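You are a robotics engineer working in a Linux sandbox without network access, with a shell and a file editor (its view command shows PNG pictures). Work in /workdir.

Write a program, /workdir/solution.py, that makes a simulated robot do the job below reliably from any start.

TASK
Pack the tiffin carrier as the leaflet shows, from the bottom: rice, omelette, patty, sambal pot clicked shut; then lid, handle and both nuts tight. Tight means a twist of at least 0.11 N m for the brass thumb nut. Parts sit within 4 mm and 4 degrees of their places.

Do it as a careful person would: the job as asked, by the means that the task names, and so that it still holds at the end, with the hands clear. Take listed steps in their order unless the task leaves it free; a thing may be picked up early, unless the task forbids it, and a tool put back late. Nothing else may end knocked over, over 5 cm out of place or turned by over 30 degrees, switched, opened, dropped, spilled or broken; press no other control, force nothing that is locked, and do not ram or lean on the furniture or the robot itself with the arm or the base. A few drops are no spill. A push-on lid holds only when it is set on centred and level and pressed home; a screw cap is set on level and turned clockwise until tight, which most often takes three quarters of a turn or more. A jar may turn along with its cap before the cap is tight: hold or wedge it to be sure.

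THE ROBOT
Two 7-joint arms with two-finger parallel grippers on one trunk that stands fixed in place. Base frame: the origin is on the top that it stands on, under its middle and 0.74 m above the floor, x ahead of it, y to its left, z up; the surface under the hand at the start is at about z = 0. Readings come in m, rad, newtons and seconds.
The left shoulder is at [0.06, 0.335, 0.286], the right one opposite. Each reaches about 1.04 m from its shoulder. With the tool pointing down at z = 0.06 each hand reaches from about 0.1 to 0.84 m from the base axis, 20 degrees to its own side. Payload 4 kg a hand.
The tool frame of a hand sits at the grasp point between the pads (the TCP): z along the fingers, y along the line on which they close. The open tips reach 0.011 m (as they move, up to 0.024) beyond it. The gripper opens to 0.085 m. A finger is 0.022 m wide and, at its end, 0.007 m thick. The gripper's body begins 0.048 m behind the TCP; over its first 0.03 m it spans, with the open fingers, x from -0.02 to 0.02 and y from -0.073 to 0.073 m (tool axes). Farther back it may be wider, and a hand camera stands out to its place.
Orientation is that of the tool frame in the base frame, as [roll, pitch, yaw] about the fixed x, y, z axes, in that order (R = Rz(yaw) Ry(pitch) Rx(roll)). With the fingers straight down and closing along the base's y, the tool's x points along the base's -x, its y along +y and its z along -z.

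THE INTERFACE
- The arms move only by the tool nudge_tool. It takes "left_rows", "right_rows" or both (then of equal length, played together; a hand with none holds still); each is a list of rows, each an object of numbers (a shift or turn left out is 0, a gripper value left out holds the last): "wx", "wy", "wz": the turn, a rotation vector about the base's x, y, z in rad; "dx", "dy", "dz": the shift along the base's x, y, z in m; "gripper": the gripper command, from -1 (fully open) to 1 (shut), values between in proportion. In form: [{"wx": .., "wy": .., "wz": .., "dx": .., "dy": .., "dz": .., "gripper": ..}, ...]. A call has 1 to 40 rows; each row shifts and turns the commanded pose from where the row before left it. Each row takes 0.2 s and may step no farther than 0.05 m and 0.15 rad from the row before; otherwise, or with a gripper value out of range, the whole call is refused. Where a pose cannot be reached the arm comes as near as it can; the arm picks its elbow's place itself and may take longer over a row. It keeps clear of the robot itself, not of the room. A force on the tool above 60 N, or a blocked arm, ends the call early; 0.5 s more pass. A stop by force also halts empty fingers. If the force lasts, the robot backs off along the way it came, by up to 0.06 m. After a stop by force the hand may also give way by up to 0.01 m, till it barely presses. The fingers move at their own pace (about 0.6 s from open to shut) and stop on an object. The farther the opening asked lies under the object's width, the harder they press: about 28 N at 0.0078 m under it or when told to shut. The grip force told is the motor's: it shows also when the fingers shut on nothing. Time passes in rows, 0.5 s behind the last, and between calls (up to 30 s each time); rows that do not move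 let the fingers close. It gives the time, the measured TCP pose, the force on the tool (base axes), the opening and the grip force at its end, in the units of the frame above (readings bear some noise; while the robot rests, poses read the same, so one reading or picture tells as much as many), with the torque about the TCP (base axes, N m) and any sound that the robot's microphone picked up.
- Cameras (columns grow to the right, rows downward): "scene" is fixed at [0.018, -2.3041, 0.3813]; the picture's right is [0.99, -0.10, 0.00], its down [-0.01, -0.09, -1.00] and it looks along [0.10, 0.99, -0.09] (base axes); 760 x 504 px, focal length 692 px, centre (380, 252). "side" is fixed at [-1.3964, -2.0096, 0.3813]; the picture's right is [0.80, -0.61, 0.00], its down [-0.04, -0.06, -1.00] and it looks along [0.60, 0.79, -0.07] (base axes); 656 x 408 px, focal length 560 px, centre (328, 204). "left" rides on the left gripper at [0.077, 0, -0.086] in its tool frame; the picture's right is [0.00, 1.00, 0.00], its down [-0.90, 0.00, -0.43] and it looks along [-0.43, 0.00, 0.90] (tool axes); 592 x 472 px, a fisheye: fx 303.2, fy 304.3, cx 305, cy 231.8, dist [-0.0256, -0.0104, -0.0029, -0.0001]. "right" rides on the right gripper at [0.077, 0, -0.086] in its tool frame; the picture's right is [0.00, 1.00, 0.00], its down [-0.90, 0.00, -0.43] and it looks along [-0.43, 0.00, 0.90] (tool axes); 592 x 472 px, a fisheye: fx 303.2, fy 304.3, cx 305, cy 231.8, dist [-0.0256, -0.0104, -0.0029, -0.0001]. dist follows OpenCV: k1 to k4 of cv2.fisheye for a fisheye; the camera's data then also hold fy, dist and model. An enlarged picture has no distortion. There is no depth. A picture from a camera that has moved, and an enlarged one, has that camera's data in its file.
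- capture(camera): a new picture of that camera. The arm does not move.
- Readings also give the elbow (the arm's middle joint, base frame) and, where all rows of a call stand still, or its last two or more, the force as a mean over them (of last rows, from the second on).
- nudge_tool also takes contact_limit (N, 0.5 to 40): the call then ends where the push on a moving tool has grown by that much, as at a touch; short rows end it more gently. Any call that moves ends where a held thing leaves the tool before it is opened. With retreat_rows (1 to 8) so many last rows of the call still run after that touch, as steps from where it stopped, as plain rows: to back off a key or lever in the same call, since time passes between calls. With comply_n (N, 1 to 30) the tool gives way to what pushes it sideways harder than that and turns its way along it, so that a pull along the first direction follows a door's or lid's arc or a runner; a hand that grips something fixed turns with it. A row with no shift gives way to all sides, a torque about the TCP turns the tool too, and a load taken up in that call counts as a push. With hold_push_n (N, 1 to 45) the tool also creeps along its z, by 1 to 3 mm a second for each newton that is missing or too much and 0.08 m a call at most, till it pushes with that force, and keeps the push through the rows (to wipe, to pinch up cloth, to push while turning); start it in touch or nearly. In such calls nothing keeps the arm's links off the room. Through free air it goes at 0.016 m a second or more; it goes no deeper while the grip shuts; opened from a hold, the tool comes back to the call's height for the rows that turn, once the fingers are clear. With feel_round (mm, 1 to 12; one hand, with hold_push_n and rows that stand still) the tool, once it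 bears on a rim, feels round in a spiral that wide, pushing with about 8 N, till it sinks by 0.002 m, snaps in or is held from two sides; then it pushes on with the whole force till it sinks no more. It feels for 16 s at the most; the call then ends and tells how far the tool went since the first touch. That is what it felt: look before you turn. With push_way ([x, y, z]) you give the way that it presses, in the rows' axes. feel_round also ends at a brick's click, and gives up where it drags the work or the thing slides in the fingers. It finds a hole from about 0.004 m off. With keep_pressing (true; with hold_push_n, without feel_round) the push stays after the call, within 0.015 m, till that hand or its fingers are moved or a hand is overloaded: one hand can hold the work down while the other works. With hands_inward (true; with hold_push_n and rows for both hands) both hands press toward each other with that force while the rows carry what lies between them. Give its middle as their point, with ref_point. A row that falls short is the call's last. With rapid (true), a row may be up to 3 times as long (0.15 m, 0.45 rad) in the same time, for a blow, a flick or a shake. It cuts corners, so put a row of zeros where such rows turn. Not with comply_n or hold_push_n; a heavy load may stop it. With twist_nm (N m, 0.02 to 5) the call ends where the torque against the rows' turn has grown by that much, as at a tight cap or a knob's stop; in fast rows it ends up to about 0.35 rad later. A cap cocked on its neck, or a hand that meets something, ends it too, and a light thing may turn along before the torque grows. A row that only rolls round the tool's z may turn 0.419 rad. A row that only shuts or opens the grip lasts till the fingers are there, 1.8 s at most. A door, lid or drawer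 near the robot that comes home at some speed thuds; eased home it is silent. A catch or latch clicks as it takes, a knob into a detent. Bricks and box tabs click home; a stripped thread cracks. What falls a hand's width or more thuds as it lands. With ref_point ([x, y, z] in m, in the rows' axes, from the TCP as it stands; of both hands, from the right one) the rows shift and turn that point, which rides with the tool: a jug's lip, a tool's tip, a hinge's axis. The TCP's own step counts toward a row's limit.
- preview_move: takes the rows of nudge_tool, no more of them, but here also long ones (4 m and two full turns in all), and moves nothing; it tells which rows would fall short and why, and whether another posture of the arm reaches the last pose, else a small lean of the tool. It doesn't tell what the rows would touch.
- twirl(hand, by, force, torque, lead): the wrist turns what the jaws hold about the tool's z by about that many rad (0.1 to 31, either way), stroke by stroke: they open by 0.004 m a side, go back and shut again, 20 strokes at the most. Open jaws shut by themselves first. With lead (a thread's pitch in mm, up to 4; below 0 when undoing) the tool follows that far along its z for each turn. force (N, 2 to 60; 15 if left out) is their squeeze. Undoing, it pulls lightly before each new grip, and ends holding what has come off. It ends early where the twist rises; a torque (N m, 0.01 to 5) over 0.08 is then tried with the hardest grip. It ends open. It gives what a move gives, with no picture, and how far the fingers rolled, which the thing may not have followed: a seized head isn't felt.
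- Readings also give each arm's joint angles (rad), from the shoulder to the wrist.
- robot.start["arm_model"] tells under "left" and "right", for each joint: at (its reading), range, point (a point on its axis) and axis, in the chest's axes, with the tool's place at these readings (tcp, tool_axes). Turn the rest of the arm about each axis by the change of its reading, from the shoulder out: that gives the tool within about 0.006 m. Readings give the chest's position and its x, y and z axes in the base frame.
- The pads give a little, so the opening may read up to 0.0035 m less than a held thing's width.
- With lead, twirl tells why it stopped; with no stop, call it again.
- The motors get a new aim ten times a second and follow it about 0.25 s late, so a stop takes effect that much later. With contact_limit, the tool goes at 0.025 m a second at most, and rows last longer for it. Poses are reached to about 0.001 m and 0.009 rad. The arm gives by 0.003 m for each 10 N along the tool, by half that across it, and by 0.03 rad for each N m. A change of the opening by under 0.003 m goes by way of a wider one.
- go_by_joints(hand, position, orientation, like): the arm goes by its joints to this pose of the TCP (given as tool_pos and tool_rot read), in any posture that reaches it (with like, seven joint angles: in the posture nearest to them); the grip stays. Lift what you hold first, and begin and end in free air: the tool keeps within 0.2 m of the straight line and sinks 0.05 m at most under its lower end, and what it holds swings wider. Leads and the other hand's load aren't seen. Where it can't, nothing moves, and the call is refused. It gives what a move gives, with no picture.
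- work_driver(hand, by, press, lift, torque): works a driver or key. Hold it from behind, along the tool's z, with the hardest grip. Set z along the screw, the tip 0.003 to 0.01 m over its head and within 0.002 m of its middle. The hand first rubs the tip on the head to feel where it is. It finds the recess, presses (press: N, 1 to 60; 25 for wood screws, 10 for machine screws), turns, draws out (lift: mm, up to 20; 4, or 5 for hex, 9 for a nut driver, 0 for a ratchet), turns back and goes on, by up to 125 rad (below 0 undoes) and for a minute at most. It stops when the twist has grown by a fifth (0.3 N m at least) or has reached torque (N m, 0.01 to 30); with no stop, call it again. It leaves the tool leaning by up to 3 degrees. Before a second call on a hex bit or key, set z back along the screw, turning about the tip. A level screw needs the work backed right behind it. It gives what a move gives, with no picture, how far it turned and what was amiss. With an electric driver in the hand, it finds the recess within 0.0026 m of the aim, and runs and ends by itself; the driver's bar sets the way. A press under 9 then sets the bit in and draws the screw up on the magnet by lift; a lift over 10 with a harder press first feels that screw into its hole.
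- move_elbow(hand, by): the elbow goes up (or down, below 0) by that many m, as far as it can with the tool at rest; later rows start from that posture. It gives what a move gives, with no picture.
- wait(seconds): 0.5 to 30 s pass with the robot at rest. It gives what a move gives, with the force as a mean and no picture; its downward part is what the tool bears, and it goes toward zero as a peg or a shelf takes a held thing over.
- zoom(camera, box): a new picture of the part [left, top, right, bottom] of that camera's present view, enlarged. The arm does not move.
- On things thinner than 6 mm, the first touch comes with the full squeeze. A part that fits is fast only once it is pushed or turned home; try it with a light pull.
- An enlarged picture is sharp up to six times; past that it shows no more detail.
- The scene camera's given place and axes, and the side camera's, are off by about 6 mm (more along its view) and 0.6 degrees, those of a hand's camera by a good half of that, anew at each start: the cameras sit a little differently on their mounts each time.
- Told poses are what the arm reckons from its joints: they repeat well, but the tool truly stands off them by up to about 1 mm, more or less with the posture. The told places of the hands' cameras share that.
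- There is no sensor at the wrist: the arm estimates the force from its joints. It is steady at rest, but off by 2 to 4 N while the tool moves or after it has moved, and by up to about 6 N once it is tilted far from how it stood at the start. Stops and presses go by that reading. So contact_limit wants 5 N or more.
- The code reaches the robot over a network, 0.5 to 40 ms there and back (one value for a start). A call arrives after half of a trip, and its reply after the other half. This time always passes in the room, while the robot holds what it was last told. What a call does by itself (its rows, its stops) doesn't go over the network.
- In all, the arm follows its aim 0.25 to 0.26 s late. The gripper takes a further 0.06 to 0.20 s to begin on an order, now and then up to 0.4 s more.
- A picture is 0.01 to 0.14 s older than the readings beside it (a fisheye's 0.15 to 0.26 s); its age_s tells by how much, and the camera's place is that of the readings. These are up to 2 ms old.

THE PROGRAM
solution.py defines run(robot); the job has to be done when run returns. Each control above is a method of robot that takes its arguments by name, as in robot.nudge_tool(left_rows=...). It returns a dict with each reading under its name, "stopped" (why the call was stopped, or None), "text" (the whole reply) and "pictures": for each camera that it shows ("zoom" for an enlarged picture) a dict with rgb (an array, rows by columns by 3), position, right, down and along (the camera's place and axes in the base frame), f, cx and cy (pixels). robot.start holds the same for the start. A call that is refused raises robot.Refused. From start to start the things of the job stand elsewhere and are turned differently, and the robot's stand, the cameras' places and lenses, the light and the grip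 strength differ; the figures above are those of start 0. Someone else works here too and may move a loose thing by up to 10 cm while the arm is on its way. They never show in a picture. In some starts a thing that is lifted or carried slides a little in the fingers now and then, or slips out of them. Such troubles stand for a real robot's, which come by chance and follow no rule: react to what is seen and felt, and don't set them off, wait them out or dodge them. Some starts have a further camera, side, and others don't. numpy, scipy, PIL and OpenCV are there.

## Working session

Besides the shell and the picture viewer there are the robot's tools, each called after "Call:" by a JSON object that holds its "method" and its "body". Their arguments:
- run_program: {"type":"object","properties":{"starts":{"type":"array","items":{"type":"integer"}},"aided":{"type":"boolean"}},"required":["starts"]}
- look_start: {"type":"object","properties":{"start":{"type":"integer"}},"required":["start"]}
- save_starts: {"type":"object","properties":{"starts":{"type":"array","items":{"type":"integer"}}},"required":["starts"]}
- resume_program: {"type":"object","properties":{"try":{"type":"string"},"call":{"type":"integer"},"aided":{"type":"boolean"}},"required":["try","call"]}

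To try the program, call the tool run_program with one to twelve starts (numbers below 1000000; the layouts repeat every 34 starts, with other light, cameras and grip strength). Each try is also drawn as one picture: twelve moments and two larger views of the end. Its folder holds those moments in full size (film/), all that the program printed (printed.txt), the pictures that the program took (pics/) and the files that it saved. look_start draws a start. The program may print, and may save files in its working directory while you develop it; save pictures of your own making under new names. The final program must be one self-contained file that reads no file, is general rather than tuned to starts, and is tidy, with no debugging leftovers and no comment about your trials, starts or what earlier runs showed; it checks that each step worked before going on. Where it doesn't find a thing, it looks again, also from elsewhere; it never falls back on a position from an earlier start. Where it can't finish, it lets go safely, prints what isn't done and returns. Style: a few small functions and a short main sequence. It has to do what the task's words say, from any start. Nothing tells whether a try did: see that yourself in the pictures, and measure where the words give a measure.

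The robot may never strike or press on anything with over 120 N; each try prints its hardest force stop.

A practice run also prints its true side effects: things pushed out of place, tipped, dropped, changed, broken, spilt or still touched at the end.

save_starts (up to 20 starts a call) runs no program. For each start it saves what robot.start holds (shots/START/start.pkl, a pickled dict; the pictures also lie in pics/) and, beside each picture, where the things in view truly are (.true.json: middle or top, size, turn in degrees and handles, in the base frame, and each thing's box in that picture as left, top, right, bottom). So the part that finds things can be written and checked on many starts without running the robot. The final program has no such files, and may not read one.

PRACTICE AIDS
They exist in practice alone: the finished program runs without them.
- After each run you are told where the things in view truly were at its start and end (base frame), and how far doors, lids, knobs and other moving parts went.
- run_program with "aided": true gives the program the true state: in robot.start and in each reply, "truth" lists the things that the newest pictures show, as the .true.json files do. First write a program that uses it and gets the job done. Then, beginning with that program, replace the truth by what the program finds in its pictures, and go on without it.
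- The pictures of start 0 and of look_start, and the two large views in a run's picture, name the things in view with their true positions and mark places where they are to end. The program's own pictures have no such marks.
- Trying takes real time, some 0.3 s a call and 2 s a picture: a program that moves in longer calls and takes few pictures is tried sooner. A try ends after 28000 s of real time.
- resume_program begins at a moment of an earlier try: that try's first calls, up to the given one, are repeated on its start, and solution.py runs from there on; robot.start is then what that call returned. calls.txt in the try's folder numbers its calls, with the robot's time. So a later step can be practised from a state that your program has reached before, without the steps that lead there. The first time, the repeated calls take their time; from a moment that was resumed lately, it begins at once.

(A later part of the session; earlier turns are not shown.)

Call:
{"method": "run_program", "body": {"starts": [1,2,4,6,11,14,17,20,23,27,29,32], "aided": true}}

```text
start 1: the program ran to its end; ended at 1204 s after 628 calls; force stops 0; side effects: tf tin is still touched; picture: runs/025_start1/film.png
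truly, at the start (base frame, m): tiffin frame middle [0.279, 0.22, 0.119], turned 90.0 degrees; enamel tin middle [0.204, 0.47, 0.031], turned 0.0 degrees; enamel tin middle [0.413, 0.412, 0.031], turned -90.0 degrees; enamel tin middle [0.137, -0.149, 0.027], turned 85.0 degrees; enamel tin middle [0.428, 0.057, 0.031], turned 2.0 degrees; rice mound middle [0.191, 0.599, 0.024], turned -170.0 degrees; spring onion omelette middle [0.515, 0.468, 0.013], turned 92.0 degrees; potato patty middle [0.595, -0.071, 0.011], turned -121.0 degrees; sambal pot middle [0.17, 0.143, 0.018], turned -156.0 degrees; enamel lid middle [0.51, 0.623, 0.018], turned -149.0 degrees; carrying handle middle [0.453, 0.212, 0.032], turned -90.0 degrees; sambal pot lid middle [0.415, -0.224, 0.014], turned 170.0 degrees; brass thumb nut middle [0.305, -0.194, 0.016], turned -125.0 degrees; brass thumb nut middle [0.243, -0.267, 0.008], turned 78.0 degrees; beige prep board middle [0.338, 0.212, 0.004], turned -90.0 degrees; tiffin leaflet middle [0.62, 0.208, 0.133], turned -89.0 degrees
truly, at the end (base frame, m): tiffin frame middle [0.279, 0.22, 0.119], turned 89.0 degrees; enamel tin middle [0.28, 0.219, 0.036], turned -91.0 degrees; enamel tin middle [0.28, 0.22, 0.078], turned -91.0 degrees; enamel tin middle [0.07, 0.067, 0.045], turned -49.0 degrees; enamel tin middle [0.428, 0.057, 0.031], turned 2.0 degrees; rice mound middle [0.28, 0.219, 0.032], turned 51.0 degrees; spring onion omelette middle [0.28, 0.22, 0.067], turned 132.0 degrees; potato patty middle [0.595, -0.071, 0.011], turned -121.0 degrees; sambal pot middle [0.17, 0.143, 0.018], turned -156.0 degrees; enamel lid middle [0.51, 0.623, 0.018], turned -149.0 degrees; carrying handle middle [0.453, 0.212, 0.032],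 turned -90.0 degrees; sambal pot lid middle [0.415, -0.224, 0.014], turned 170.0 degrees; brass thumb nut middle [0.305, -0.194, 0.016], turned -125.0 degrees; brass thumb nut middle [0.243, -0.267, 0.008], turned 78.0 degrees; orange t-shirt middle [0.284, -0.642, 0.01], its own corners (two of the hem, then the upper outer ends) [[0.492, -0.809, 0.002], [0.489, -0.501, 0.014], [0.261, -0.527, 0.012], [0.259, -0.774, 0.004]], the middle of its top edge [0.083, -0.627, 0.013], 63% lying open
real 2459 s, robot 1204 s, calls 628, cpu 179, seated 4 ['dropped on purpose', 'the omelette is not where it was', 'dropped on purpose', 'there is no way to take hold of the tin']

start 2: the program ran to its end; ended at 1816 s after 909 calls; force stops 0; side effects: none; picture: runs/025_start2/film.png
truly, at the start (base frame, m): tiffin frame middle [0.353, 0.087, 0.119], turned 86.0 degrees; enamel tin middle [0.192, 0.321, 0.031], turned -102.0 degrees; enamel tin middle [0.4, 0.322, 0.031], turned -72.0 degrees; enamel tin middle [0.148, -0.042, 0.028], turned -157.0 degrees; enamel tin middle [0.413, -0.088, 0.031], turned -90.0 degrees; rice mound middle [0.195, 0.468, 0.024], turned 102.0 degrees; spring onion omelette middle [0.22, 0.566, 0.016], turned 163.0 degrees; potato patty middle [0.332, -0.321, 0.019], turned -87.0 degrees; sambal pot middle [0.589, -0.272, 0.012], turned 39.0 degrees; enamel lid middle [0.46, 0.573, 0.018], turned 62.0 degrees; carrying handle middle [0.453, 0.112, 0.032], turned -90.0 degrees; sambal pot lid middle [0.361, -0.228, 0.014], turned -74.0 degrees; brass thumb nut middle [0.019, -0.169, 0.008], turned -74.0 degrees; brass thumb nut middle [0.451, -0.333, 0.016], turned 31.0 degrees; beige prep board middle [0.338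, 0.112, 0.004], turned -90.0 degrees; tiffin leaflet middle [0.631, 0.093, 0.133], turned -90.0 degrees
truly, at the end (base frame, m): tiffin frame middle [0.353, 0.088, 0.119], turned 86.0 degrees; enamel tin middle [0.353, 0.087, 0.036], turned -94.0 degrees; enamel tin middle [0.353, 0.087, 0.078], turned -94.0 degrees; enamel tin middle [0.354, 0.088, 0.12], turned -94.0 degrees; enamel tin middle [0.354, 0.089, 0.162], turned -94.0 degrees; rice mound middle [0.353, 0.086, 0.032], turned -167.0 degrees; spring onion omelette middle [0.352, 0.087, 0.067], turned 83.0 degrees; potato patty middle [0.355, 0.09, 0.111], turned -30.0 degrees; sambal pot middle [0.356, 0.091, 0.155], turned 85.0 degrees; enamel lid middle [0.354, 0.087, 0.192], turned -22.0 degrees; carrying handle middle [0.354, 0.088, 0.228], turned 86.0 degrees; sambal pot lid middle [0.356, 0.091, 0.166], turned -65.0 degrees; brass thumb nut middle [0.358, 0.153, 0.225], turned -18.0 degrees; brass thumb nut middle [0.349, 0.022, 0.225], turned 123.0 degrees; orange t-shirt middle [0.284, -0.742, 0.01], its own corners (two of the hem, then the upper outer ends) [[0.492, -0.909, 0.002], [0.489, -0.601, 0.014], [0.261, -0.627, 0.012], [0.259, -0.874, 0.004]], the middle of its top edge [0.083, -0.727, 0.013], 63% lying open
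real 3808 s, robot 1816 s, calls 909, cpu 158, seated 13 ['dropped on purpose', 'the omelette is not where it was', 'dropped on purpose', 'dropped on purpose']

start 4: the program ran to its end; ended at 1975 s after 1008 calls; force stops 0; side effects: none; picture: runs/025_start4/film.png
truly, at the start (base frame, m): tiffin frame middle [0.247, 0.039, 0.119], turned 142.0 degrees; enamel tin middle [0.185, 0.219, 0.031], turned -10.0 degrees; enamel tin middle [0.413, 0.212, 0.031], turned -90.0 degrees; enamel tin middle [0.139, -0.16, 0.027], turned 144.0 degrees; enamel tin middle [0.534, -0.294, 0.028], turned -79.0 degrees; rice mound middle [0.16, 0.364, 0.02], turned 157.0 degrees; spring onion omelette middle [0.16, 0.529, 0.009], turned 108.0 degrees; potato patty middle [0.173, -0.39, 0.017], turned -106.0 degrees; sambal pot middle [0.408, -0.259, 0.02], turned -19.0 degrees; enamel lid middle [0.487, 0.423, 0.02], turned -14.0 degrees; carrying handle middle [0.453, 0.012, 0.032], turned -90.0 degrees; sambal pot lid middle [0.413, -0.141, 0.014], turned -110.0 degrees; brass thumb nut middle [0.356, -0.47, 0.008], turned -88.0 degrees; brass thumb nut middle [0.342, -0.252, 0.016], turned -60.0 degrees; beige prep board middle [0.338, 0.012, 0.004], turned -90.0 degrees; tiffin leaflet middle [0.623, 0.032, 0.133], turned -92.0 degrees
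truly, at the end (base frame, m): tiffin frame middle [0.246, 0.036, 0.119], turned 138.0 degrees; enamel tin middle [0.247, 0.036, 0.036], turned -42.0 degrees; enamel tin middle [0.247, 0.036, 0.078], turned 138.0 degrees; enamel tin middle [0.246, 0.036, 0.12], turned 139.0 degrees; enamel tin middle [0.246, 0.036, 0.162], turned -41.0 degrees; rice mound middle [0.246, 0.034, 0.032], turned -64.0 degrees; spring onion omelette middle [0.246, 0.036, 0.067], turned -22.0 degrees; potato patty middle [0.246, 0.035, 0.111], turned -77.0 degrees; sambal pot middle [0.246, 0.036, 0.155], turned -4.0 degrees; enamel lid middle [0.246, 0.036, 0.192], turned -62.0 degrees; carrying handle middle [0.245, 0.036, 0.228], turned -42.0 degrees; sambal pot lid middle [0.246, 0.036, 0.166], turned -56.0 degrees; brass thumb nut middle [0.295, -0.008, 0.225], turned 56.0 degrees; brass thumb nut middle [0.196, 0.08, 0.225], turned 11.0 degrees; orange t-shirt middle [0.284, -0.842, 0.01], its own corners (two of the hem, then the upper outer ends) [[0.492, -1.009, 0.002], [0.489, -0.701, 0.014], [0.261, -0.727, 0.012], [0.259, -0.974, 0.004]], the middle of its top edge [0.083, -0.827, 0.013], 63% lying open
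real 4051 s, robot 1975 s, calls 1008, cpu 169, seated 13 ['stopped in row 8 (left hand): the held thing left t', 'dropped on purpose', 'stopped (right hand): the held thing left the tool;', 'stopped in row 8 (right hand): the held thing left ']

start 6: the program ran to its end; ended at 2417 s after 1219 calls; force stops 0; side effects: tf tin was dropped, not set down; tf rice was dropped, not set down; picture: runs/025_start6/film.png
truly, at the start (base frame, m): tiffin frame middle [0.307, 0.025, 0.119], turned 104.0 degrees; enamel tin middle [0.236, 0.202, 0.031], turned -91.0 degrees; enamel tin middle [0.413, 0.212, 0.031], turned -90.0 degrees; enamel tin middle [0.231, -0.171, 0.031], turned -131.0 degrees; enamel tin middle [0.43, -0.203, 0.031], turned -113.0 degrees; rice mound middle [0.207, 0.387, 0.024], turned 76.0 degrees; spring onion omelette middle [0.334, 0.53, 0.009], turned 139.0 degrees; potato patty middle [0.161, -0.408, 0.015], turned -108.0 degrees; sambal pot middle [0.508, -0.384, 0.018], turned -128.0 degrees; enamel lid middle [0.454, 0.36, 0.02], turned 2.0 degrees; carrying handle middle [0.467, 0.019, 0.032], turned 75.0 degrees; sambal pot lid middle [0.293, -0.426, 0.014], turned -144.0 degrees; brass thumb nut middle [0.23, -0.318, 0.016], turned 175.0 degrees; brass thumb nut middle [0.45, -0.472, 0.008], turned 114.0 degrees; tiffin leaflet middle [0.623, 0.012, 0.133], turned -90.0 degrees; beige prep board middle [0.338, 0.012, 0.004], turned -90.0 degrees
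truly, at the end (base frame, m): tiffin frame middle [0.308, 0.025, 0.119], turned 102.0 degrees; enamel tin middle [0.308, 0.024, 0.036], turned -78.0 degrees; enamel tin middle [0.308, 0.024, 0.12], turned -77.0 degrees; enamel tin middle [0.309, 0.024, 0.078], turned -78.0 degrees; enamel tin middle [0.308, 0.024, 0.162], turned -78.0 degrees; rice mound middle [0.308, 0.024, 0.032], turned -99.0 degrees; spring onion omelette middle [0.308, 0.024, 0.067], turned -166.0 degrees; potato patty middle [0.308, 0.024, 0.111], turned -128.0 degrees; sambal pot middle [0.309, 0.025, 0.155], turned -76.0 degrees; enamel lid middle [0.308, 0.025, 0.192], turned -47.0 degrees; carrying handle middle [0.308, 0.025, 0.228], turned 102.0 degrees; sambal pot lid middle [0.309, 0.025, 0.166], turned -62.0 degrees; brass thumb nut middle [0.293, 0.089, 0.225], turned -154.0 degrees; brass thumb nut middle [0.322, -0.04, 0.225], turned 168.0 degrees; orange t-shirt middle [0.284, -0.842, 0.01], its own corners (two of the hem, then the upper outer ends) [[0.492, -1.009, 0.002], [0.489, -0.701, 0.014], [0.261, -0.727, 0.012], [0.259, -0.974, 0.004]], the middle of its top edge [0.083, -0.827, 0.013], 63% lying open
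real 4417 s, robot 2417 s, calls 1219, cpu 253, seated 14 ['stopped in row 6 (left hand): the held thing left t', 'dropped on purpose', 'the tin is not where it was', 'dropped on purpose']

start 11: the program ran to its end; ended at 907 s after 488 calls; force stops 0; side effects: none; picture: runs/025_start11/film.png
truly, at the start (base frame, m): tiffin frame middle [0.265, -0.159, 0.119], turned 161.0 degrees; enamel tin middle [0.213, 0.073, 0.031], turned -6.0 degrees; enamel tin middle [0.413, 0.012, 0.031], turned -90.0 degrees; enamel tin middle [0.236, -0.349, 0.031], turned -1.0 degrees; enamel tin middle [0.428, -0.406, 0.031], turned 2.0 degrees; rice mound middle [0.069, 0.192, 0.016], turned 115.0 degrees; spring onion omelette middle [0.229, 0.338, 0.009], turned 137.0 degrees; potato patty middle [0.26, -0.514, 0.019], turned -157.0 degrees; sambal pot middle [0.443, -0.63, 0.02], turned 154.0 degrees; enamel lid middle [0.403, 0.276, 0.018], turned 74.0 degrees; carrying handle middle [0.453, -0.188, 0.032], turned -90.0 degrees; sambal pot lid middle [0.343, -0.604, 0.014], turned -71.0 degrees; brass thumb nut middle [0.245, -0.592, 0.016], turned -6.0 degrees; brass thumb nut middle [0.199, -0.707, 0.008], turned -9.0 degrees; tiffin leaflet middle [0.621, -0.171, 0.133], turned -91.0 degrees; beige prep board middle [0.338, -0.188, 0.004], turned -90.0 degrees
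truly, at the end (base frame, m): tiffin frame middle [0.265, -0.159, 0.119], turned 161.0 degrees; enamel tin middle [0.266, -0.158, 0.036], turned -19.0 degrees; enamel tin middle [0.266, -0.159, 0.078], turned 160.0 degrees; enamel tin middle [0.266, -0.159, 0.12], turned -20.0 degrees; enamel tin middle [0.428, -0.406, 0.031], turned 2.0 degrees; spring onion omelette middle [0.266, -0.159, 0.067], turned 67.0 degrees; potato patty middle [0.273, -0.209, 0.153], turned -154.0 degrees; sambal pot middle [0.443, -0.63, 0.02], turned 154.0 degrees; enamel lid middle [0.403, 0.276, 0.018], turned 74.0 degrees; carrying handle middle [0.453, -0.188, 0.032], turned -90.0 degrees; sambal pot lid middle [0.343, -0.604, 0.014], turned -71.0 degrees; brass thumb nut middle [0.245, -0.592, 0.016], turned -6.0 degrees; brass thumb nut middle [0.199, -0.707, 0.008], turned -9.0 degrees
real 1772 s, robot 907 s, calls 488, cpu 153, seated 5 ['the patty is not where it was', 'the fingers have no proper hold on the patty', 'dropped on purpose', 'the patty is not to be seen']

start 14: the program ran to its end; ended at 2184 s after 1112 calls; force stops 0; side effects: none; picture: runs/025_start14/film.png
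truly, at the start (base frame, m): tiffin frame middle [0.288, 0.121, 0.119], turned 175.0 degrees; enamel tin middle [0.265, 0.276, 0.031], turned -91.0 degrees; enamel tin middle [0.408, 0.296, 0.031], turned -104.0 degrees; enamel tin middle [0.143, -0.096, 0.028], turned 62.0 degrees; enamel tin middle [0.424, -0.117, 0.031], turned -53.0 degrees; rice mound middle [0.177, 0.435, 0.021], turned 0.0 degrees; spring onion omelette middle [0.329, 0.456, 0.017], turned -75.0 degrees; potato patty middle [0.279, -0.468, 0.011], turned -114.0 degrees; sambal pot middle [0.338, -0.312, 0.02], turned 163.0 degrees; enamel lid middle [0.485, 0.495, 0.02], turned -168.0 degrees; carrying handle middle [0.456, 0.072, 0.032], turned -91.0 degrees; sambal pot lid middle [0.272, -0.13, 0.014], turned 92.0 degrees; brass thumb nut middle [0.196, -0.303, 0.016], turned 90.0 degrees; brass thumb nut middle [0.391, -0.253, 0.016], turned 100.0 degrees; beige prep board middle [0.341, 0.074, 0.004], turned -91.0 degrees; tiffin leaflet middle [0.633, 0.056, 0.133], turned -90.0 degrees
truly, at the end (base frame, m): tiffin frame middle [0.289, 0.12, 0.119], turned 174.0 degrees; enamel tin middle [0.291, 0.12, 0.036], turned 174.0 degrees; enamel tin middle [0.291, 0.12, 0.078], turned 174.0 degrees; enamel tin middle [0.291, 0.12, 0.12], turned 174.0 degrees; enamel tin middle [0.291, 0.121, 0.162], turned -6.0 degrees; rice mound middle [0.29, 0.121, 0.032], turned 58.0 degrees; spring onion omelette middle [0.29, 0.12, 0.067], turned 170.0 degrees; potato patty middle [0.291, 0.121, 0.111], turned -10.0 degrees; sambal pot middle [0.291, 0.12, 0.155], turned 173.0 degrees; enamel lid middle [0.291, 0.122, 0.192], turned 160.0 degrees; carrying handle middle [0.288, 0.121, 0.228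], turned -7.0 degrees; sambal pot lid middle [0.291, 0.12, 0.166], turned 86.0 degrees; brass thumb nut middle [0.224, 0.127, 0.225], turned 155.0 degrees; brass thumb nut middle [0.355, 0.114, 0.225], turned 132.0 degrees; orange t-shirt middle [0.284, -0.792, 0.01], its own corners (two of the hem, then the upper outer ends) [[0.492, -0.959, 0.002], [0.489, -0.651, 0.014], [0.261, -0.677, 0.012], [0.259, -0.924, 0.004]], the middle of its top edge [0.083, -0.777, 0.013], 63% lying open
real 4162 s, robot 2184 s, calls 1112, cpu 205, seated 13 ['stopped in row 5 (left hand): the held thing left t', 'stopped (left hand): the held thing left the tool; ', 'the fingers have no proper hold on the omelette', 'the patty is not where it was']

start 17: the program ran to its end; ended at 1756 s after 902 calls; force stops 0; side effects: none; picture: runs/025_start17/film.png
truly, at the start (base frame, m): tiffin frame middle [0.25, -0.201, 0.119], turned 31.0 degrees; enamel tin middle [0.253, 0.054, 0.031], turned -120.0 degrees; enamel tin middle [0.413, 0.022, 0.031], turned -89.0 degrees; enamel tin middle [0.177, -0.533, 0.03], turned -78.0 degrees; enamel tin middle [0.419, -0.378, 0.031], turned -89.0 degrees; rice mound middle [0.15, 0.21, 0.02], turned -146.0 degrees; spring onion omelette middle [0.282, 0.315, 0.009], turned 69.0 degrees; potato patty middle [0.502, -0.679, 0.011], turned -58.0 degrees; sambal pot middle [0.597, -0.466, 0.012], turned -138.0 degrees; enamel lid middle [0.495, 0.203, 0.02], turned -8.0 degrees; carrying handle middle [0.456, -0.178, 0.032], turned -89.0 degrees; sambal pot lid middle [0.523, -0.593, 0.01], turned -14.0 degrees; brass thumb nut middle [0.289, -0.427, 0.016], turned -171.0 degrees; brass thumb nut middle [0.35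, -0.737, 0.008], turned 180.0 degrees; tiffin leaflet middle [0.626, -0.174, 0.133], turned -92.0 degrees; beige prep board middle [0.341, -0.179, 0.004], turned -89.0 degrees
truly, at the end (base frame, m): tiffin frame middle [0.251, -0.201, 0.119], turned 31.0 degrees; enamel tin middle [0.251, -0.202, 0.036], turned 30.0 degrees; enamel tin middle [0.251, -0.202, 0.078], turned -150.0 degrees; enamel tin middle [0.251, -0.202, 0.12], turned 31.0 degrees; enamel tin middle [0.251, -0.202, 0.162], turned 31.0 degrees; rice mound middle [0.251, -0.202, 0.032], turned -27.0 degrees; spring onion omelette middle [0.251, -0.202, 0.067], turned -13.0 degrees; potato patty middle [0.252, -0.202, 0.111], turned 33.0 degrees; sambal pot middle [0.251, -0.201, 0.155], turned -128.0 degrees; enamel lid middle [0.251, -0.202, 0.192], turned -77.0 degrees; carrying handle middle [0.251, -0.202, 0.228], turned -149.0 degrees; sambal pot lid middle [0.251, -0.201, 0.166], turned 46.0 degrees; brass thumb nut middle [0.194, -0.235, 0.225], turned -101.0 degrees
real 3578 s, robot 1756 s, calls 902, cpu 173, seated 13 ['dropped on purpose', 'dropped on purpose', 'stopped in row 4 (left hand): the held thing left t', 'stopped (left hand): the held thing left the tool; ']

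start 20: the program ran to its end; ended at 1767 s after 939 calls; force stops 0; side effects: none; picture: runs/025_start20/film.png
truly, at the start (base frame, m): tiffin frame middle [0.216, 0.037, 0.119], turned -97.0 degrees; enamel tin middle [0.198, 0.23, 0.031], turned 87.0 degrees; enamel tin middle [0.402, 0.132, 0.031], turned 139.0 degrees; enamel tin middle [0.224, -0.191, 0.031], turned -42.0 degrees; enamel tin middle [0.406, -0.187, 0.031], turned -90.0 degrees; rice mound middle [0.15, 0.389, 0.02], turned -14.0 degrees; spring onion omelette middle [0.324, 0.346, 0.017], turned -155.0 degrees; potato patty middle [0.279, -0.355, 0.019], turned 75.0 degrees; sambal pot middle [0.153, -0.397, 0.016], turned 169.0 degrees; enamel lid middle [0.486, 0.348, 0.02], turned -160.0 degrees; carrying handle middle [0.413, -0.049, 0.032], turned -156.0 degrees; sambal pot lid middle [0.477, -0.444, 0.011], turned -123.0 degrees; brass thumb nut middle [0.352, -0.406, 0.016], turned 67.0 degrees; brass thumb nut middle [0.539, -0.276, 0.008], turned -112.0 degrees; tiffin leaflet middle [0.618, -0.008, 0.133], turned -90.0 degrees; beige prep board middle [0.331, 0.013, 0.004], turned -90.0 degrees
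truly, at the end (base frame, m): tiffin frame middle [0.216, 0.037, 0.119], turned -98.0 degrees; enamel tin middle [0.217, 0.038, 0.036], turned 82.0 degrees; enamel tin middle [0.216, 0.037, 0.078], turned 83.0 degrees; enamel tin middle [0.216, 0.037, 0.12], turned -97.0 degrees; enamel tin middle [0.217, 0.037, 0.162], turned -97.0 degrees; rice mound middle [0.217, 0.037, 0.032], turned -172.0 degrees; spring onion omelette middle [0.215, 0.037, 0.067], turned 168.0 degrees; potato patty middle [0.217, 0.036, 0.111], turned 68.0 degrees; sambal pot middle [0.217, 0.037, 0.155], turned 112.0 degrees; enamel lid middle [0.216, 0.036, 0.192], turned 132.0 degrees; carrying handle middle [0.217, 0.037, 0.228], turned -98.0 degrees; sambal pot lid middle [0.217, 0.037, 0.166], turned -81.0 degrees; brass thumb nut middle [0.207, -0.028, 0.225], turned -109.0 degrees; orange t-shirt middle [0.284, -0.842, 0.01], its own corners (two of the hem, then the upper outer ends) [[0.492, -1.009, 0.002], [0.489, -0.701, 0.014], [0.261, -0.727, 0.012], [0.259, -0.974, 0.004]], the middle of its top edge [0.083, -0.827, 0.013], 63% lying open
real 3642 s, robot 1767 s, calls 939, cpu 125, seated 13 ['dropped on purpose', 'dropped on purpose', 'dropped on purpose']

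start 23: the program ran to its end; ended at 1111 s after 624 calls; force stops 0; side effects: none; picture: runs/025_start23/film.png
truly, at the start (base frame, m): tiffin frame middle [0.229, 0.051, 0.119], turned -165.0 degrees; enamel tin middle [0.254, 0.213, 0.031], turned -90.0 degrees; enamel tin middle [0.421, 0.175, 0.031], turned 175.0 degrees; enamel tin middle [0.134, -0.136, 0.027], turned -83.0 degrees; enamel tin middle [0.413, -0.167, 0.031], turned 22.0 degrees; rice mound middle [0.086, 0.18, 0.016], turned -35.0 degrees; spring onion omelette middle [0.264, 0.427, 0.017], turned 165.0 degrees; potato patty middle [0.237, -0.533, 0.011], turned -45.0 degrees; sambal pot middle [0.283, -0.317, 0.02], turned -99.0 degrees; enamel lid middle [0.412, 0.448, 0.02], turned -165.0 degrees; carrying handle middle [0.412, -0.015, 0.032], turned -179.0 degrees; sambal pot lid middle [0.345, -0.399, 0.014], turned 166.0 degrees; brass thumb nut middle [0.18, -0.372, 0.016], turned 142.0 degrees; brass thumb nut middle [0.428, -0.482, 0.008], turned 166.0 degrees; beige prep board middle [0.335, 0.013, 0.004], turned -90.0 degrees; tiffin leaflet middle [0.624, 0.027, 0.133], turned -91.0 degrees
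truly, at the end (base frame, m): tiffin frame middle [0.229, 0.051, 0.119], turned -165.0 degrees; enamel tin middle [0.23, 0.051, 0.036], turned 15.0 degrees; enamel tin middle [0.228, 0.05, 0.078], turned -166.0 degrees; enamel tin middle [0.228, 0.051, 0.12], turned 15.0 degrees; enamel tin middle [0.229, 0.051, 0.162], turned 15.0 degrees; spring onion omelette middle [0.228, 0.05, 0.067], turned 113.0 degrees; potato patty middle [0.228, 0.05, 0.111], turned 71.0 degrees; sambal pot middle [0.212, 0.074, 0.168], turned -110.0 degrees; enamel lid middle [0.412, 0.448, 0.02], turned -165.0 degrees; carrying handle middle [0.412, -0.015, 0.032], turned -179.0 degrees; sambal pot lid middle [0.345, -0.399, 0.014], turned 166.0 degrees; brass thumb nut middle [0.18, -0.372, 0.016], turned 142.0 degrees; brass thumb nut middle [0.428, -0.482, 0.008], turned 166.0 degrees; orange t-shirt middle [0.284, -0.842, 0.01], its own corners (two of the hem, then the upper outer ends) [[0.492, -1.009, 0.002], [0.489, -0.701, 0.014], [0.261, -0.727, 0.012], [0.259, -0.974, 0.004]], the middle of its top edge [0.083, -0.827, 0.013], 63% lying open
real 2057 s, robot 1111 s, calls 624, cpu 152, seated 7 ['the omelette is not where it was', 'dropped on purpose', 'the sambal pot is not to be seen', 'the sambal pot is not to be seen']

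start 27: the program ran to its end; ended at 1754 s after 947 calls; force stops 0; side effects: none; picture: runs/025_start27/film.png
truly, at the start (base frame, m): tiffin frame middle [0.349, 0.212, 0.119], turned 165.0 degrees; enamel tin middle [0.258, 0.412, 0.031], turned -90.0 degrees; enamel tin middle [0.434, 0.42, 0.031], turned 77.0 degrees; enamel tin middle [0.165, 0.009, 0.029], turned 52.0 degrees; enamel tin middle [0.413, 0.012, 0.031], turned -90.0 degrees; rice mound middle [0.106, 0.505, 0.016], turned -123.0 degrees; spring onion omelette middle [0.354, 0.645, 0.017], turned 121.0 degrees; potato patty middle [0.345, -0.286, 0.011], turned 26.0 degrees; sambal pot middle [0.317, -0.177, 0.02], turned 72.0 degrees; enamel lid middle [0.494, 0.619, 0.02], turned -97.0 degrees; carrying handle middle [0.487, 0.238, 0.032], turned -79.0 degrees; sambal pot lid middle [0.452, -0.172, 0.014], turned 141.0 degrees; brass thumb nut middle [0.225, -0.232, 0.016], turned 29.0 degrees; brass thumb nut middle [0.32, -0.037, 0.016], turned -34.0 degrees; beige prep board middle [0.338, 0.212, 0.004], turned -90.0 degrees; tiffin leaflet middle [0.627, 0.258, 0.133], turned -89.0 degrees
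truly, at the end (base frame, m): tiffin frame middle [0.349, 0.212, 0.119], turned 165.0 degrees; enamel tin middle [0.348, 0.211, 0.036], turned 165.0 degrees; enamel tin middle [0.348, 0.211, 0.078], turned -15.0 degrees; enamel tin middle [0.349, 0.212, 0.12], turned 165.0 degrees; enamel tin middle [0.348, 0.212, 0.162], turned -15.0 degrees; potato patty middle [0.349, 0.212, 0.111], turned 59.0 degrees; sambal pot middle [0.349, 0.212, 0.155], turned 87.0 degrees; enamel lid middle [0.349, 0.212, 0.192], turned -152.0 degrees; carrying handle middle [0.38, 0.361, 0.02], turned 97.0 degrees; sambal pot lid middle [0.349, 0.212, 0.166], turned 165.0 degrees; brass thumb nut middle [0.225, -0.232, 0.016], turned 29.0 degrees; brass thumb nut middle [0.32, -0.037, 0.016], turned -34.0 degrees; orange t-shirt middle [0.284, -0.642, 0.01], its own corners (two of the hem, then the upper outer ends) [[0.492, -0.809, 0.002], [0.489, -0.501, 0.014], [0.261, -0.527, 0.012], [0.259, -0.774, 0.004]], the middle of its top edge [0.083, -0.627, 0.013], 63% lying open
real 2976 s, robot 1754 s, calls 947, cpu 195, seated 10 ['stopped in row 2 (left hand): the held thing left t', 'dropped on purpose', 'dropped on purpose', 'the omelette is not where it was']

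start 29: the program ran to its end; ended at 1724 s after 856 calls; force stops 0; side effects: none; picture: runs/025_start29/film.png
truly, at the start (base frame, m): tiffin frame middle [0.214, 0.051, 0.119], turned 173.0 degrees; enamel tin middle [0.203, 0.244, 0.031], turned -87.0 degrees; enamel tin middle [0.413, 0.262, 0.031], turned -90.0 degrees; enamel tin middle [0.14, -0.127, 0.028], turned 175.0 degrees; enamel tin middle [0.412, -0.1, 0.031], turned 172.0 degrees; rice mound middle [0.166, 0.406, 0.021], turned -123.0 degrees; spring onion omelette middle [0.34, 0.546, 0.009], turned -132.0 degrees; potato patty middle [0.369, -0.45, 0.011], turned 138.0 degrees; sambal pot middle [0.304, -0.345, 0.02], turned -15.0 degrees; enamel lid middle [0.482, 0.42, 0.02], turned -94.0 degrees; carrying handle middle [0.466, 0.071, 0.032], turned -88.0 degrees; sambal pot lid middle [0.195, -0.397, 0.011], turned -16.0 degrees; brass thumb nut middle [0.139, -0.226, 0.008], turned -23.0 degrees; brass thumb nut middle [0.486, -0.289, 0.016], turned 60.0 degrees; beige prep board middle [0.338, 0.062, 0.004], turned -90.0 degrees; tiffin leaflet middle [0.632, -0.008, 0.133], turned -90.0 degrees
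truly, at the end (base frame, m): tiffin frame middle [0.214, 0.051, 0.119], turned 172.0 degrees; enamel tin middle [0.213, 0.051, 0.036], turned 172.0 degrees; enamel tin middle [0.214, 0.05, 0.078], turned -7.0 degrees; enamel tin middle [0.214, 0.05, 0.12], turned 172.0 degrees; enamel tin middle [0.213, 0.05, 0.162], turned 173.0 degrees; rice mound middle [0.213, 0.051, 0.032], turned 18.0 degrees; spring onion omelette middle [0.214, 0.049, 0.067], turned 175.0 degrees; potato patty middle [0.213, 0.051, 0.111], turned -151.0 degrees; sambal pot middle [0.214, 0.051, 0.155], turned 12.0 degrees; enamel lid middle [0.214, 0.051, 0.192], turned -162.0 degrees; carrying handle middle [0.213, 0.051, 0.228], turned 172.0 degrees; sambal pot lid middle [0.214, 0.051, 0.166], turned 26.0 degrees; brass thumb nut middle [0.148, 0.06, 0.225], turned -108.0 degrees; brass thumb nut middle [0.279, 0.042, 0.225], turned 98.0 degrees; orange t-shirt middle [0.284, -0.792, 0.01], its own corners (two of the hem, then the upper outer ends) [[0.492, -0.959, 0.002], [0.489, -0.651, 0.014], [0.261, -0.677, 0.012], [0.259, -0.924, 0.004]], the middle of its top edge [0.083, -0.777, 0.013], 63% lying open
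real 3514 s, robot 1724 s, calls 856, cpu 134, seated 13 ['dropped on purpose', 'dropped on purpose', 'dropped on purpose']

start 32: the program ran to its end; ended at 2398 s after 1237 calls; force stops 0; side effects: tf rice was dropped, not set down; tf tin was dropped, not set down; picture: runs/025_start32/film.png
truly, at the start (base frame, m): tiffin frame middle [0.273, -0.138, 0.119], turned -90.0 degrees; enamel tin middle [0.208, 0.062, 0.031], turned -90.0 degrees; enamel tin middle [0.363, 0.062, 0.031], turned -90.0 degrees; enamel tin middle [0.208, -0.338, 0.031], turned -90.0 degrees; enamel tin middle [0.384, -0.327, 0.031], turned 98.0 degrees; rice mound middle [0.243, 0.262, 0.024], turned 37.0 degrees; spring onion omelette middle [0.071, 0.216, 0.009], turned -120.0 degrees; potato patty middle [0.171, -0.21, 0.019], turned -84.0 degrees; sambal pot middle [0.182, -0.473, 0.02], turned 77.0 degrees; enamel lid middle [0.445, 0.26, 0.02], turned 67.0 degrees; carrying handle middle [0.403, -0.138, 0.032], turned -90.0 degrees; sambal pot lid middle [0.222, -0.636, 0.006], turned 146.0 degrees; brass thumb nut middle [0.426, -0.446, 0.016], turned 155.0 degrees; brass thumb nut middle [0.299, -0.673, 0.008], turned -59.0 degrees; tiffin leaflet middle [0.578, -0.179, 0.133], turned -91.0 degrees; beige prep board middle [0.288, -0.138, 0.004], turned -90.0 degrees
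truly, at the end (base frame, m): tiffin frame middle [0.272, -0.138, 0.119], turned -90.0 degrees; enamel tin middle [0.272, -0.14, 0.036], turned -90.0 degrees; enamel tin middle [0.272, -0.138, 0.078], turned -90.0 degrees; enamel tin middle [0.272, -0.138, 0.12], turned -90.0 degrees; enamel tin middle [0.273, -0.139, 0.162], turned -90.0 degrees; rice mound middle [0.272, -0.139, 0.032], turned -45.0 degrees; sambal pot middle [0.272, -0.138, 0.155], turned -151.0 degrees; enamel lid middle [0.273, -0.138, 0.192], turned 7.0 degrees; carrying handle middle [0.273, -0.139, 0.228], turned -90.0 degrees; sambal pot lid middle [0.272, -0.138, 0.166], turned -105.0 degrees; brass thumb nut middle [0.272, -0.204, 0.225], turned -143.0 degrees
real 4669 s, robot 2398 s, calls 1237, cpu 198, seated 13 ['stopped (left hand): the held thing left the tool; ', 'stopped (left hand): the held thing left the tool; ', 'dropped on purpose', 'the rice does not stay on its seat']
```

```bash
cd /workdir; cat src/*.py > solution.py; python dev/fails.py 025 | cut -c1-260; for s in 1 27; do echo == $s; tail -n 42 runs/025_start$s/out.txt | grep -v "survey\|PACK" | cut -c1-170; done
```

```text
== 1
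[393 744s]   hold 0.92 [-0.21 -0.03  0.29  0.   -0.    0.  ] at [280.48 220.09  70.08] tilt 0.2 | err [-0.54  0.12] foot 70 tilt 0 g 3.9
[398 750s]   lower 2.3 F [0.1, -1.0, -1.4] off [ 0.29 -0.07] 
[402 754s]   locate omelette 0.94 at [280.52 219.62  58.84] tilt 0.6 | err [ 0.46 -0.31] foot 59 tilt 0 moved 0.1
[402 754s]  seated [  0.77  -0.41  51.    -0.18  -0.54 120.18]
[402 754s]  plan tin left lean 5 
[414 783s]   locate tin 0.82 at [ 138.77 -148.67    4.08] tilt 5.4 | err [-0.39  0.32] foot -1 tilt 5 dyaw 0.3 moved 0.1
[419 792s]   squeeze w 3.5 g 27.9
[424 800s]   ! nudge_tool thud 
[424 800s] DROP tin u 0.45 [211.8 100.4 330.2]
Trouble: dropped on purpose
[431 811s]   MISSING locate ['0.25'] [281.63 217.43  99.14]
[431 811s]  on carrier? False 0.25
Trouble: there is no way to take hold of the tin
[456 865s]   MISSING locate ['0.21'] [282.25 224.93  96.42]
[456 865s]  on carrier? False 0.21
[489 918s]  plan tin left lean 8 
[496 947s]   MISSING locate ['0.23', '0.29'] [486.64 611.63  25.03]
Trouble: the tin is not where it was
[504 964s]   MISSING locate ['0.26'] [279.82 220.12  99.14]
[504 964s]  on carrier? False 0.26
Trouble: there is no way to take hold of the tin
[543 1036s]   MISSING locate ['0.20'] [280.49 219.72  99.19]
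[543 1036s]  on carrier? False 0.20
[576 1085s]  plan tin left lean 8 
[583 1114s]   MISSING locate ['0.23', '0.25'] [506.91 622.41  16.02]
Trouble: the tin is not where it was
[591 1125s]   MISSING locate ['0.25'] [280.6  219.74  99.17]
[591 1125s]  on carrier? False 0.25
Trouble: there is no way to take hold of the tin
Giving up: too many attempts
Not done: tin, patty, tin, sambal pot, pot lid, lid, handle, nut, nut
== 27
[704 1288s]   locate handle 0.55 at [486.15 238.27   7.92] tilt 0.6 | err [-0.83  0.52] foot 8 tilt 0 dyaw -0.5 moved 1.2
[711 1298s]   squeeze w 24.1 g 40.3
[716 1305s]   ! nudge_tool thud, thud 
[716 1305s] DROP handle u 0.41 [351.9 265.7 329.4]
Trouble: dropped on purpose
[723 1316s]   MISSING locate ['0.20'] [345.98 217.71 203.8 ]
[723 1316s]  on carrier? False 0.20
[740 1344s]  plan handle left lean 0 
[747 1371s]   locate handle 0.48 at [361.7  358.13  19.25] tilt 89.5 | err [-1.01 -0.63] foot 8 tilt 90 dyaw -0.4 moved 5.6
Trouble: there is no way to take hold of the handle
[754 1385s]   MISSING locate ['0.18'] [345.66 212.04 203.78]
[754 1385s]  on carrier? False 0.18
[785 1432s]  plan handle left lean 0 
[793 1463s]   locate handle 0.36 at [362.66 361.23   8.02] tilt 0.1 | err [-24.28  -0.78] foot 8 tilt 90 dyaw 0.1 moved 2.4
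Trouble: the fingers have no proper hold on the handle
[807 1486s]   MISSING locate ['0.19'] [343.55 209.37 203.77]
[807 1486s]  on carrier? False 0.19
[838 1533s]  plan handle left lean 0 
[846 1564s]   locate handle 0.38 at [361.94 333.91   7.98] tilt 0.5 | err [-21.25 -27.2 ] foot 8 tilt 90 dyaw 0.0 moved 1.0
Trouble: stopped in row 10 (left hand): the force on the tool changed by as much as was asked; the commanded pose now lies on the row's line, as far along as the tool got
[857 1583s]   MISSING locate ['0.19'] [345.64 218.21 203.74]
[857 1583s]  on carrier? False 0.19
[888 1631s]  plan handle left lean 0 
[896 1662s]   MISSING locate ['0.29', '0.40'] [370.38 348.95  35.49]
Trouble: the handle is not where it was
[903 1675s]   MISSING locate ['0.22'] [345.42 217.37 203.85]
[903 1675s]  on carrier? False 0.22
[934 1723s]  plan handle left lean 0 
[942 1744s]   locate handle 0.50 at [354.33 363.92  20.08] tilt 92.6 | err [-1.37  5.78] foot 8 tilt 90 dyaw -0.3 moved 10.0
Trouble: there is no way to take hold of the handle
Giving up: too many attempts
Not done: handle, nut, nutTraceback (most recent call last):
  File "/workdir/dev/fails.py", line 19, in <module>
    if t['name']==NM[k]: seen[tuple(np.round(t['centre'],2))]=(t['centre'],t['tilt'])
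                  ~~^^^
KeyError: 'tin, patty, tin, sambal pot, pot lid, lid, handle, nut, nut'
```

```bash
cd /workdir; for s in 6 32; do echo == $s; grep -v "survey\|PACK\|  rod\|  hold\|squeeze" runs/025_start$s/out.txt | head -75 | cut -c1-150; done
```

```text
== 6
[23 29s]  plan tin right lean 0 
[29 57s]   locate tin 0.79 at [236.25 202.42   7.85] tilt 0.2 | err [0.19 0.39] foot 8 tilt 0 dyaw 0.4 moved 0.6
[61 109s]   lower 1.1 F [-1.3, -0.4, 1.4] off [-0.53 -0.22] stop
[65 113s]   locate tin 0.71 at [308.34  24.45  12.62] tilt 0.3 | err [0.24 0.41] foot 13 tilt 0 dyaw 0.0 moved 0.4
[65 113s]  seated [ -0.14   0.11   4.5   -0.21  -0.38 179.6 ]
[65 113s]  plan rice left lean 23 relay
[74 137s]   locate rice 0.78 at [208.13 387.34   8.34] tilt 0.1 | err [1.16 0.37] foot 8 tilt 0 moved 0.8
[85 153s]  set down [459.03 510.54  25.7 ]
[86 155s]   ! nudge_tool thud stopped in row 6 (left hand): the held thing left the tool; the commanded pose is now the measured one
Trouble: stopped in row 6 (left hand): the held thing left the tool; the commanded pose is now the measured one
[95 167s]   locate rice 0.41 at [332.05  12.77  16.93] tilt 0.2 | err [ 106.98 -379.22] foot 8 tilt 0 moved 26.4
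[95 167s]  on carrier? False 0.36
[113 197s]  plan rice left lean 23 relay
[119 224s]   locate rice 0.76 at [225.63 393.24   8.25] tilt 0.2 | err [0.65 1.3 ] foot 8 tilt 0 moved 1.6
[129 239s]   ! nudge_tool  stopped in row 3 (left hand): the held thing left the tool; the commanded pose is now the measured one
[131 241s]  set down [441.89 510.18  25.7 ]
[141 260s]   lower 2.3 F [0.9, 0.3, -1.0] off [ 0.01 -0.58] 
[143 262s]  plan rice left lean 0 
[150 275s]   locate rice 0.87 at [439.43 508.54  -0.04] tilt 0.2 | err [0.49 0.55] foot 0 tilt 0 moved 1.4
[161 294s]   ! nudge_tool thud 
[161 294s] DROP rice u 0.84 [322.8  78.  329.9]
Trouble: dropped on purpose
[168 304s]   locate rice 0.41 at [332.01  12.71  16.93] tilt 0.2 | err [  52.94 -156.29] foot 8 tilt 180 moved 26.4
[168 304s]  on carrier? False 0.38
[187 333s]  plan rice left lean 0 
[194 367s]   locate rice 0.75 at [278.73 168.17  39.19] tilt 179.8 | err [-0.3  -0.78] foot 8 tilt 180 moved 5.4
[194 367s]  plan rice left lean 0 relay
[197 376s]   locate rice 0.75 at [279.26 168.25  39.14] tilt 179.9 | err [ 0.22 -0.73] foot 8 tilt 180 moved 0.6
[225 426s]  set down [119.93  90.5   22.99]
[236 453s]   lower 1.4 F [0.3, 0.7, -1.9] off [-0.13  0.1 ] 
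[238 456s]  plan rice right lean 0 
[241 459s]   locate rice 0.74 at [119.81  90.36  -0.02] tilt 0.1 | err [-0.16  0.38] foot 0 tilt 0 moved 0.3
[256 481s]   locate tin 0.85 at [308.22  24.6   12.87] tilt 0.3 | err [0.36 0.56] foot 13 tilt 0 dyaw 0.1 moved 0.2
[263 496s]   lower 1.2 F [0.1, 1.2, 0.3] off [0.46 0.06] 
[267 500s]   locate rice 0.70 at [308.82  24.48  16.85] tilt 0.1 | err [ 0.79 -0.52] foot 17 tilt 0 moved 0.3
[267 500s]  seated [-0.4  -0.46  9.    0.15 -0.25 59.46]
[267 500s]  plan tin left lean 0 
[276 525s]   MISSING locate ['0.07', '0.18'] [411.87 206.89  25.2 ]
Trouble: the tin is not where it was
[284 536s]   MISSING locate ['0.24'] [307.32  23.57  57.14]
[284 536s]  on carrier? False 0.24
[317 592s]  plan tin left lean 0 
[324 630s]   locate tin 0.87 at [337.31 202.78   7.67] tilt 0.1 | err [ 0.27 -0.17] foot 8 tilt 0 dyaw -0.3 moved 0.8
[332 644s]   ! nudge_tool thud 
[332 644s] DROP tin u 0.62 [304.2 160.  330.2]
Trouble: dropped on purpose
[339 658s]   MISSING locate ['0.27'] [306.21  21.99  57.16]
[339 658s]  on carrier? False 0.27
[372 717s]  plan tin right lean 0 
[378 743s]   locate tin 0.83 at [269.38 165.45   7.92] tilt 0.2 | err [0.31 0.46] foot 8 tilt 0 dyaw -0.3 moved 1.0
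[411 793s]   lower 0.6 F [0.2, 0.5, 0.9] off [-0.14 -0.11] stop
[415 798s]   locate tin 0.77 at [309.22  24.63  54.69] tilt 0.2 | err [ 0.14 -0.35] foot 55 tilt 0 dyaw -0.3 moved 0.3
[415 798s]  seated [ -0.12  -0.1   46.5   -0.21  -0.38 179.8 ]
[415 798s]  plan omelette left lean 0 
[424 822s]   locate omelette 0.92 at [334.14 529.63  -0.14] tilt 0.1 | err [ 0.13 -0.36] foot 0 tilt 0 moved 0.8
[437 843s]   ! nudge_tool thud 
[437 843s] DROP omelette u 0.84 [310.2  51.1 330.1]
Trouble: dropped on purpose
[444 852s]   locate omelette 0.92 at [298.88   5.31  59.  ] tilt 0.3 | err [-0.16  0.33] foot 59 tilt 0 moved 21.9
[444 852s]  on carrier? False 0.92
Trouble: the omelette is not to be seen
[484 936s]   locate omelette 0.92 at [299.76   5.42  59.03] tilt 0.3 | err [0.72 0.44] foot 59 tilt 0 moved 21.4
[484 936s]  on carrier? True 0.92
[484 936s]  plan tin left lean 0 
[493 962s]   locate tin 0.80 at [308.51  24.    54.35] tilt 0.0 | err [0.52 0.  ] foot 55 tilt 0 dyaw -0.4 moved 1.0
[499 971s]  set down [388.76 242.5   52.47]
[506 986s]   lower -1.0 F [0.1, 1.7, 1.0] off [ 0.54 -0.  ] stop
[508 989s]  plan tin left lean 0 
[514 1003s]   locate tin 0.76 at [ 231.2  -170.85    7.8 ] tilt 0.3 | err [0.16 0.06] foot 8 tilt 0 dyaw -0.3 moved 0.9
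[540 1045s]   lower 0.1 F [0.1, 1.1, 0.2] off [-0.27 -0.25] stop
[544 1049s]   locate tin 0.78 at [308.48  24.21  54.35] tilt 0.1 | err [-0.54  0.21] foot 55 tilt 0 dyaw -0.1 moved 0.5
[544 1049s]  seated [-0.36  0.48 46.5   0.24 -0.14 -0.04]
[544 1049s]  plan omelette left lean 0 relay
[550 1064s]   locate omelette 0.62 at [415.7  176.72  12.83] tilt 0.3 | err [ 0.69 -0.32] foot 12 tilt 0 moved 1.8
[556 1072s]  set down [116.74 -78.15  23.16]
== 32
[22 32s]  plan tin right lean 0 
[28 62s]   locate tin 0.79 at [207.82  61.81   7.89] tilt 0.1 | err [-0.17 -0.14] foot 8 tilt 0 dyaw -0.0 moved 1.7
[56 110s]   lower 0.7 F [-3.1, -3.1, 1.3] off [ 0.15 -0.44] stop
[60 113s]   locate tin 0.78 at [ 273.07 -138.57   12.74] tilt 0.1 | err [ 0.08 -0.51] foot 13 tilt 0 dyaw 0.2 moved 0.2
[60 113s]  seated [  -0.35    0.05    4.5    -0.08    0.22 -179.98]
[60 113s]  plan rice left lean 23 relay
[68 136s]   locate rice 0.69 at [244.48 261.93   8.35] tilt 0.2 | err [ 1.52 -0.1 ] foot 8 tilt 0 moved 1.3
[77 151s]   ! nudge_tool  stopped in row 3 (left hand): the held thing left the tool; the commanded pose is now the measured one
[79 153s]  set down [169.38 -18.25  33.7 ]
[82 159s]   ! go_by_joints thud stopped (left hand): the held thing left the tool; the commanded pose is now the measured one
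Trouble: stopped (left hand): the held thing left the tool; the commanded pose is now the measured one
[90 169s]   locate rice 0.41 at [ 295.12 -148.37   17.01] tilt 0.1 | err [ -50.91 -110.38] foot 8 tilt 180 moved 24.1
[90 169s]  on carrier? False 0.39
[107 194s]  plan rice right lean 0 
[112 216s]   locate rice 0.78 at [345.72 -37.61  39.12] tilt 179.8 | err [-0.27  0.33] foot 8 tilt 180 moved 5.2
[112 216s]  plan rice left lean 0 relay
[121 240s]   locate rice 0.80 at [346.76 -37.48  39.39] tilt 179.7 | err [0.8  0.59] foot 8 tilt 180 moved 1.0
[131 257s]   ! go_by_joints thud, thud stopped (left hand): the held thing left the tool; the commanded pose is now the measured one
Trouble: stopped (left hand): the held thing left the tool; the commanded pose is now the measured one
[139 270s]   locate rice 0.42 at [ 295.54 -154.71   17.  ] tilt 0.1 | err [  23.52 -169.71] foot 8 tilt 0 moved 27.7
[139 270s]  on carrier? False 0.39
[156 295s]  plan rice right lean 0 
[162 317s]   locate rice 0.69 at [271.77  14.91   8.16] tilt 0.1 | err [-0.22 -0.12] foot 8 tilt 0 moved 0.8
[174 336s]   ! nudge_tool thud 
[174 336s] DROP rice u 0.93 [ 273.1 -138.6  330.2]
Trouble: dropped on purpose
[181 346s]   locate rice 0.66 at [ 271.55 -136.57   17.06] tilt 0.3 | err [-0.53  0.44] foot 17 tilt 0 moved 2.5
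[181 346s]  on carrier? True 0.52
[181 346s]  plan rice left lean 0 
[191 376s]   locate rice 0.68 at [ 273.33 -136.45   17.22] tilt 0.4 | err [1.23 0.56] foot 17 tilt 0 moved 1.8
[204 392s]   locate tin 0.78 at [ 272.26 -138.58   12.94] tilt 0.5 | err [0.46 0.34] foot 13 tilt 0 dyaw -0.2 moved 0.8
[212 408s]   lower 1.4 F [0.5, 0.7, 0.4] off [-0.08  0.48] 
[216 411s]   locate rice 0.65 at [ 274.73 -139.51   17.1 ] tilt 0.3 | err [0.65 0.46] foot 17 tilt 0 moved 2.9
[216 411s]  plan rice left lean 0 
[219 414s]   locate rice 0.68 at [ 274.62 -139.54   17.17] tilt 0.4 | err [0.51 0.43] foot 17 tilt 0 moved 0.1
[234 434s]   locate tin 0.78 at [ 273.01 -139.24   12.77] tilt 0.2 | err [ 1.11 -0.25] foot 13 tilt 0 dyaw -0.2 moved 1.0
[245 452s]   lower 0.9 F [0.4, -1.0, 1.1] off [-0.2   0.31] 
[249 456s]   locate rice 0.68 at [ 275.46 -140.35   17.09] tilt 0.2 | err [1.45 0.71] foot 17 tilt 0 moved 3.0
[249 456s]  plan rice left lean 0 
[252 458s]   locate rice 0.65 at [ 275.44 -140.29   17.23] tilt 0.2 | err [1.41 0.77] foot 17 tilt 0 moved 0.1
[265 474s]   locate tin 0.80 at [ 272.55 -139.05   13.11] tilt 0.1 | err [ 0.6  -0.03] foot 13 tilt 0 dyaw -0.1 moved 0.5
[278 494s]   lower 1.5 F [0.6, -1.8, 0.5] off [ 0.28 -0.38] 
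[282 498s]   locate rice 0.67 at [ 275.47 -140.34   17.15] tilt 0.3 | err [1.45 0.6 ] foot 17 tilt 0 moved 2.9
[282 498s]  plan rice right lean 0 
[292 528s]   locate rice 0.67 at [ 274.32 -140.69   17.23] tilt 0.2 | err [0.3  0.27] foot 17 tilt 0 moved 1.2
[310 550s]   locate tin 0.84 at [ 270.62 -139.08   13.05] tilt 0.4 | err [-1.24 -0.09] foot 13 tilt 0 dyaw -0.1 moved 1.9
[321 569s]   lower 1.4 F [-3.0, -1.5, -0.9] off [-0.14 -0.33] 
[325 573s]   locate rice 0.70 at [ 272.85 -140.47   17.04] tilt 0.2 | err [-0.17  0.48] foot 17 tilt 0 moved 2.7
[325 573s]  plan rice left lean 0 
[334 602s]   locate rice 0.65 at [ 274.02 -140.44   17.13] tilt 0.3 | err [0.98 0.5 ] foot 17 tilt 0 moved 1.2
[339 610s]   ! nudge_tool  stopped in row 3 (left hand): the held thing left the tool; the commanded pose is now the measured one
[348 620s]   locate tin 0.82 at [ 273.12 -139.24   12.87] tilt 0.1 | err [ 1.1 -0.2] foot 13 tilt 0 dyaw -0.1 moved 2.5
[357 636s]   lower 2.1 F [2.0, 0.4, 1.1] off [-0.32 -0.3 ] 
[361 640s]   locate rice 0.64 at [ 275.27 -141.07   17.13] tilt 0.3 | err [ 1.18 -0.09] foot 17 tilt 0 moved 2.9
[361 640s]  plan rice left lean 0 
[364 643s]   locate rice 0.65 at [ 275.25 -141.15   17.28] tilt 0.4 | err [ 1.13 -0.17] foot 17 tilt 0 moved 0.1
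[376 657s]   locate tin 0.79 at [ 272.63 -138.96   13.  ] tilt 0.3 | err [0.74 0.01] foot 13 tilt 0 dyaw -0.1 moved 0.6
[385 674s]   lower 0.8 F [2.1, -0.8, 2.5] off [-0.51  0.46] 
[389 678s]   locate rice 0.68 at [ 275.79 -139.82   17.16] tilt 0.2 | err [0.73 0.2 ] foot 17 tilt 0 moved 3.1
Trouble: the rice does not stay on its seat
[396 692s]   locate rice 0.70 at [ 276.1  -138.91   16.94] tilt 0.3 | err [1.02 1.05] foot 17 tilt 0 moved 3.5
[396 692s]  on carrier? True 0.49
[396 692s]  plan rice right lean 0 
[405 711s]   locate rice 0.73 at [ 274.46 -139.63   17.04] tilt 0.2 | err [-0.6   0.36] foot 17 tilt 0 moved 1.8
[410 719s]   ! nudge_tool  stopped in row 3 (right hand): the held thing left the tool; the commanded pose is now the measured one
[421 731s]   locate tin 0.79 at [ 272.28 -139.34   13.04] tilt 0.3 | err [ 0.19 -0.39] foot 13 tilt 0 dyaw -0.0 moved 0.5
[430 748s]   lower 1.2 F [-3.4, -2.8, 1.1] off [-0.28  0.1 ] 
[434 752s]   locate rice 0.67 at [ 271.94 -139.31   17.  ] tilt 0.1 | err [-0.08 -0.28] foot 17 tilt 0 moved 0.0
[434 752s]  seated [  -0.31    0.37    9.      0.04    0.18 -119.89]
[434 752s]  plan tin left lean 0 
[442 770s]   locate tin 0.85 at [364.03  63.41   7.79] tilt 0.3 | err [0.95 1.31] foot 8 tilt 0 dyaw -0.1 moved 1.0
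[452 785s]   ! nudge_tool thud 
[452 785s] DROP tin u 0.09 [385.3  62.1 330.2]
Trouble: dropped on purpose
[459 793s]   MISSING locate ['0.25'] [ 271.99 -138.97   57.39]
```

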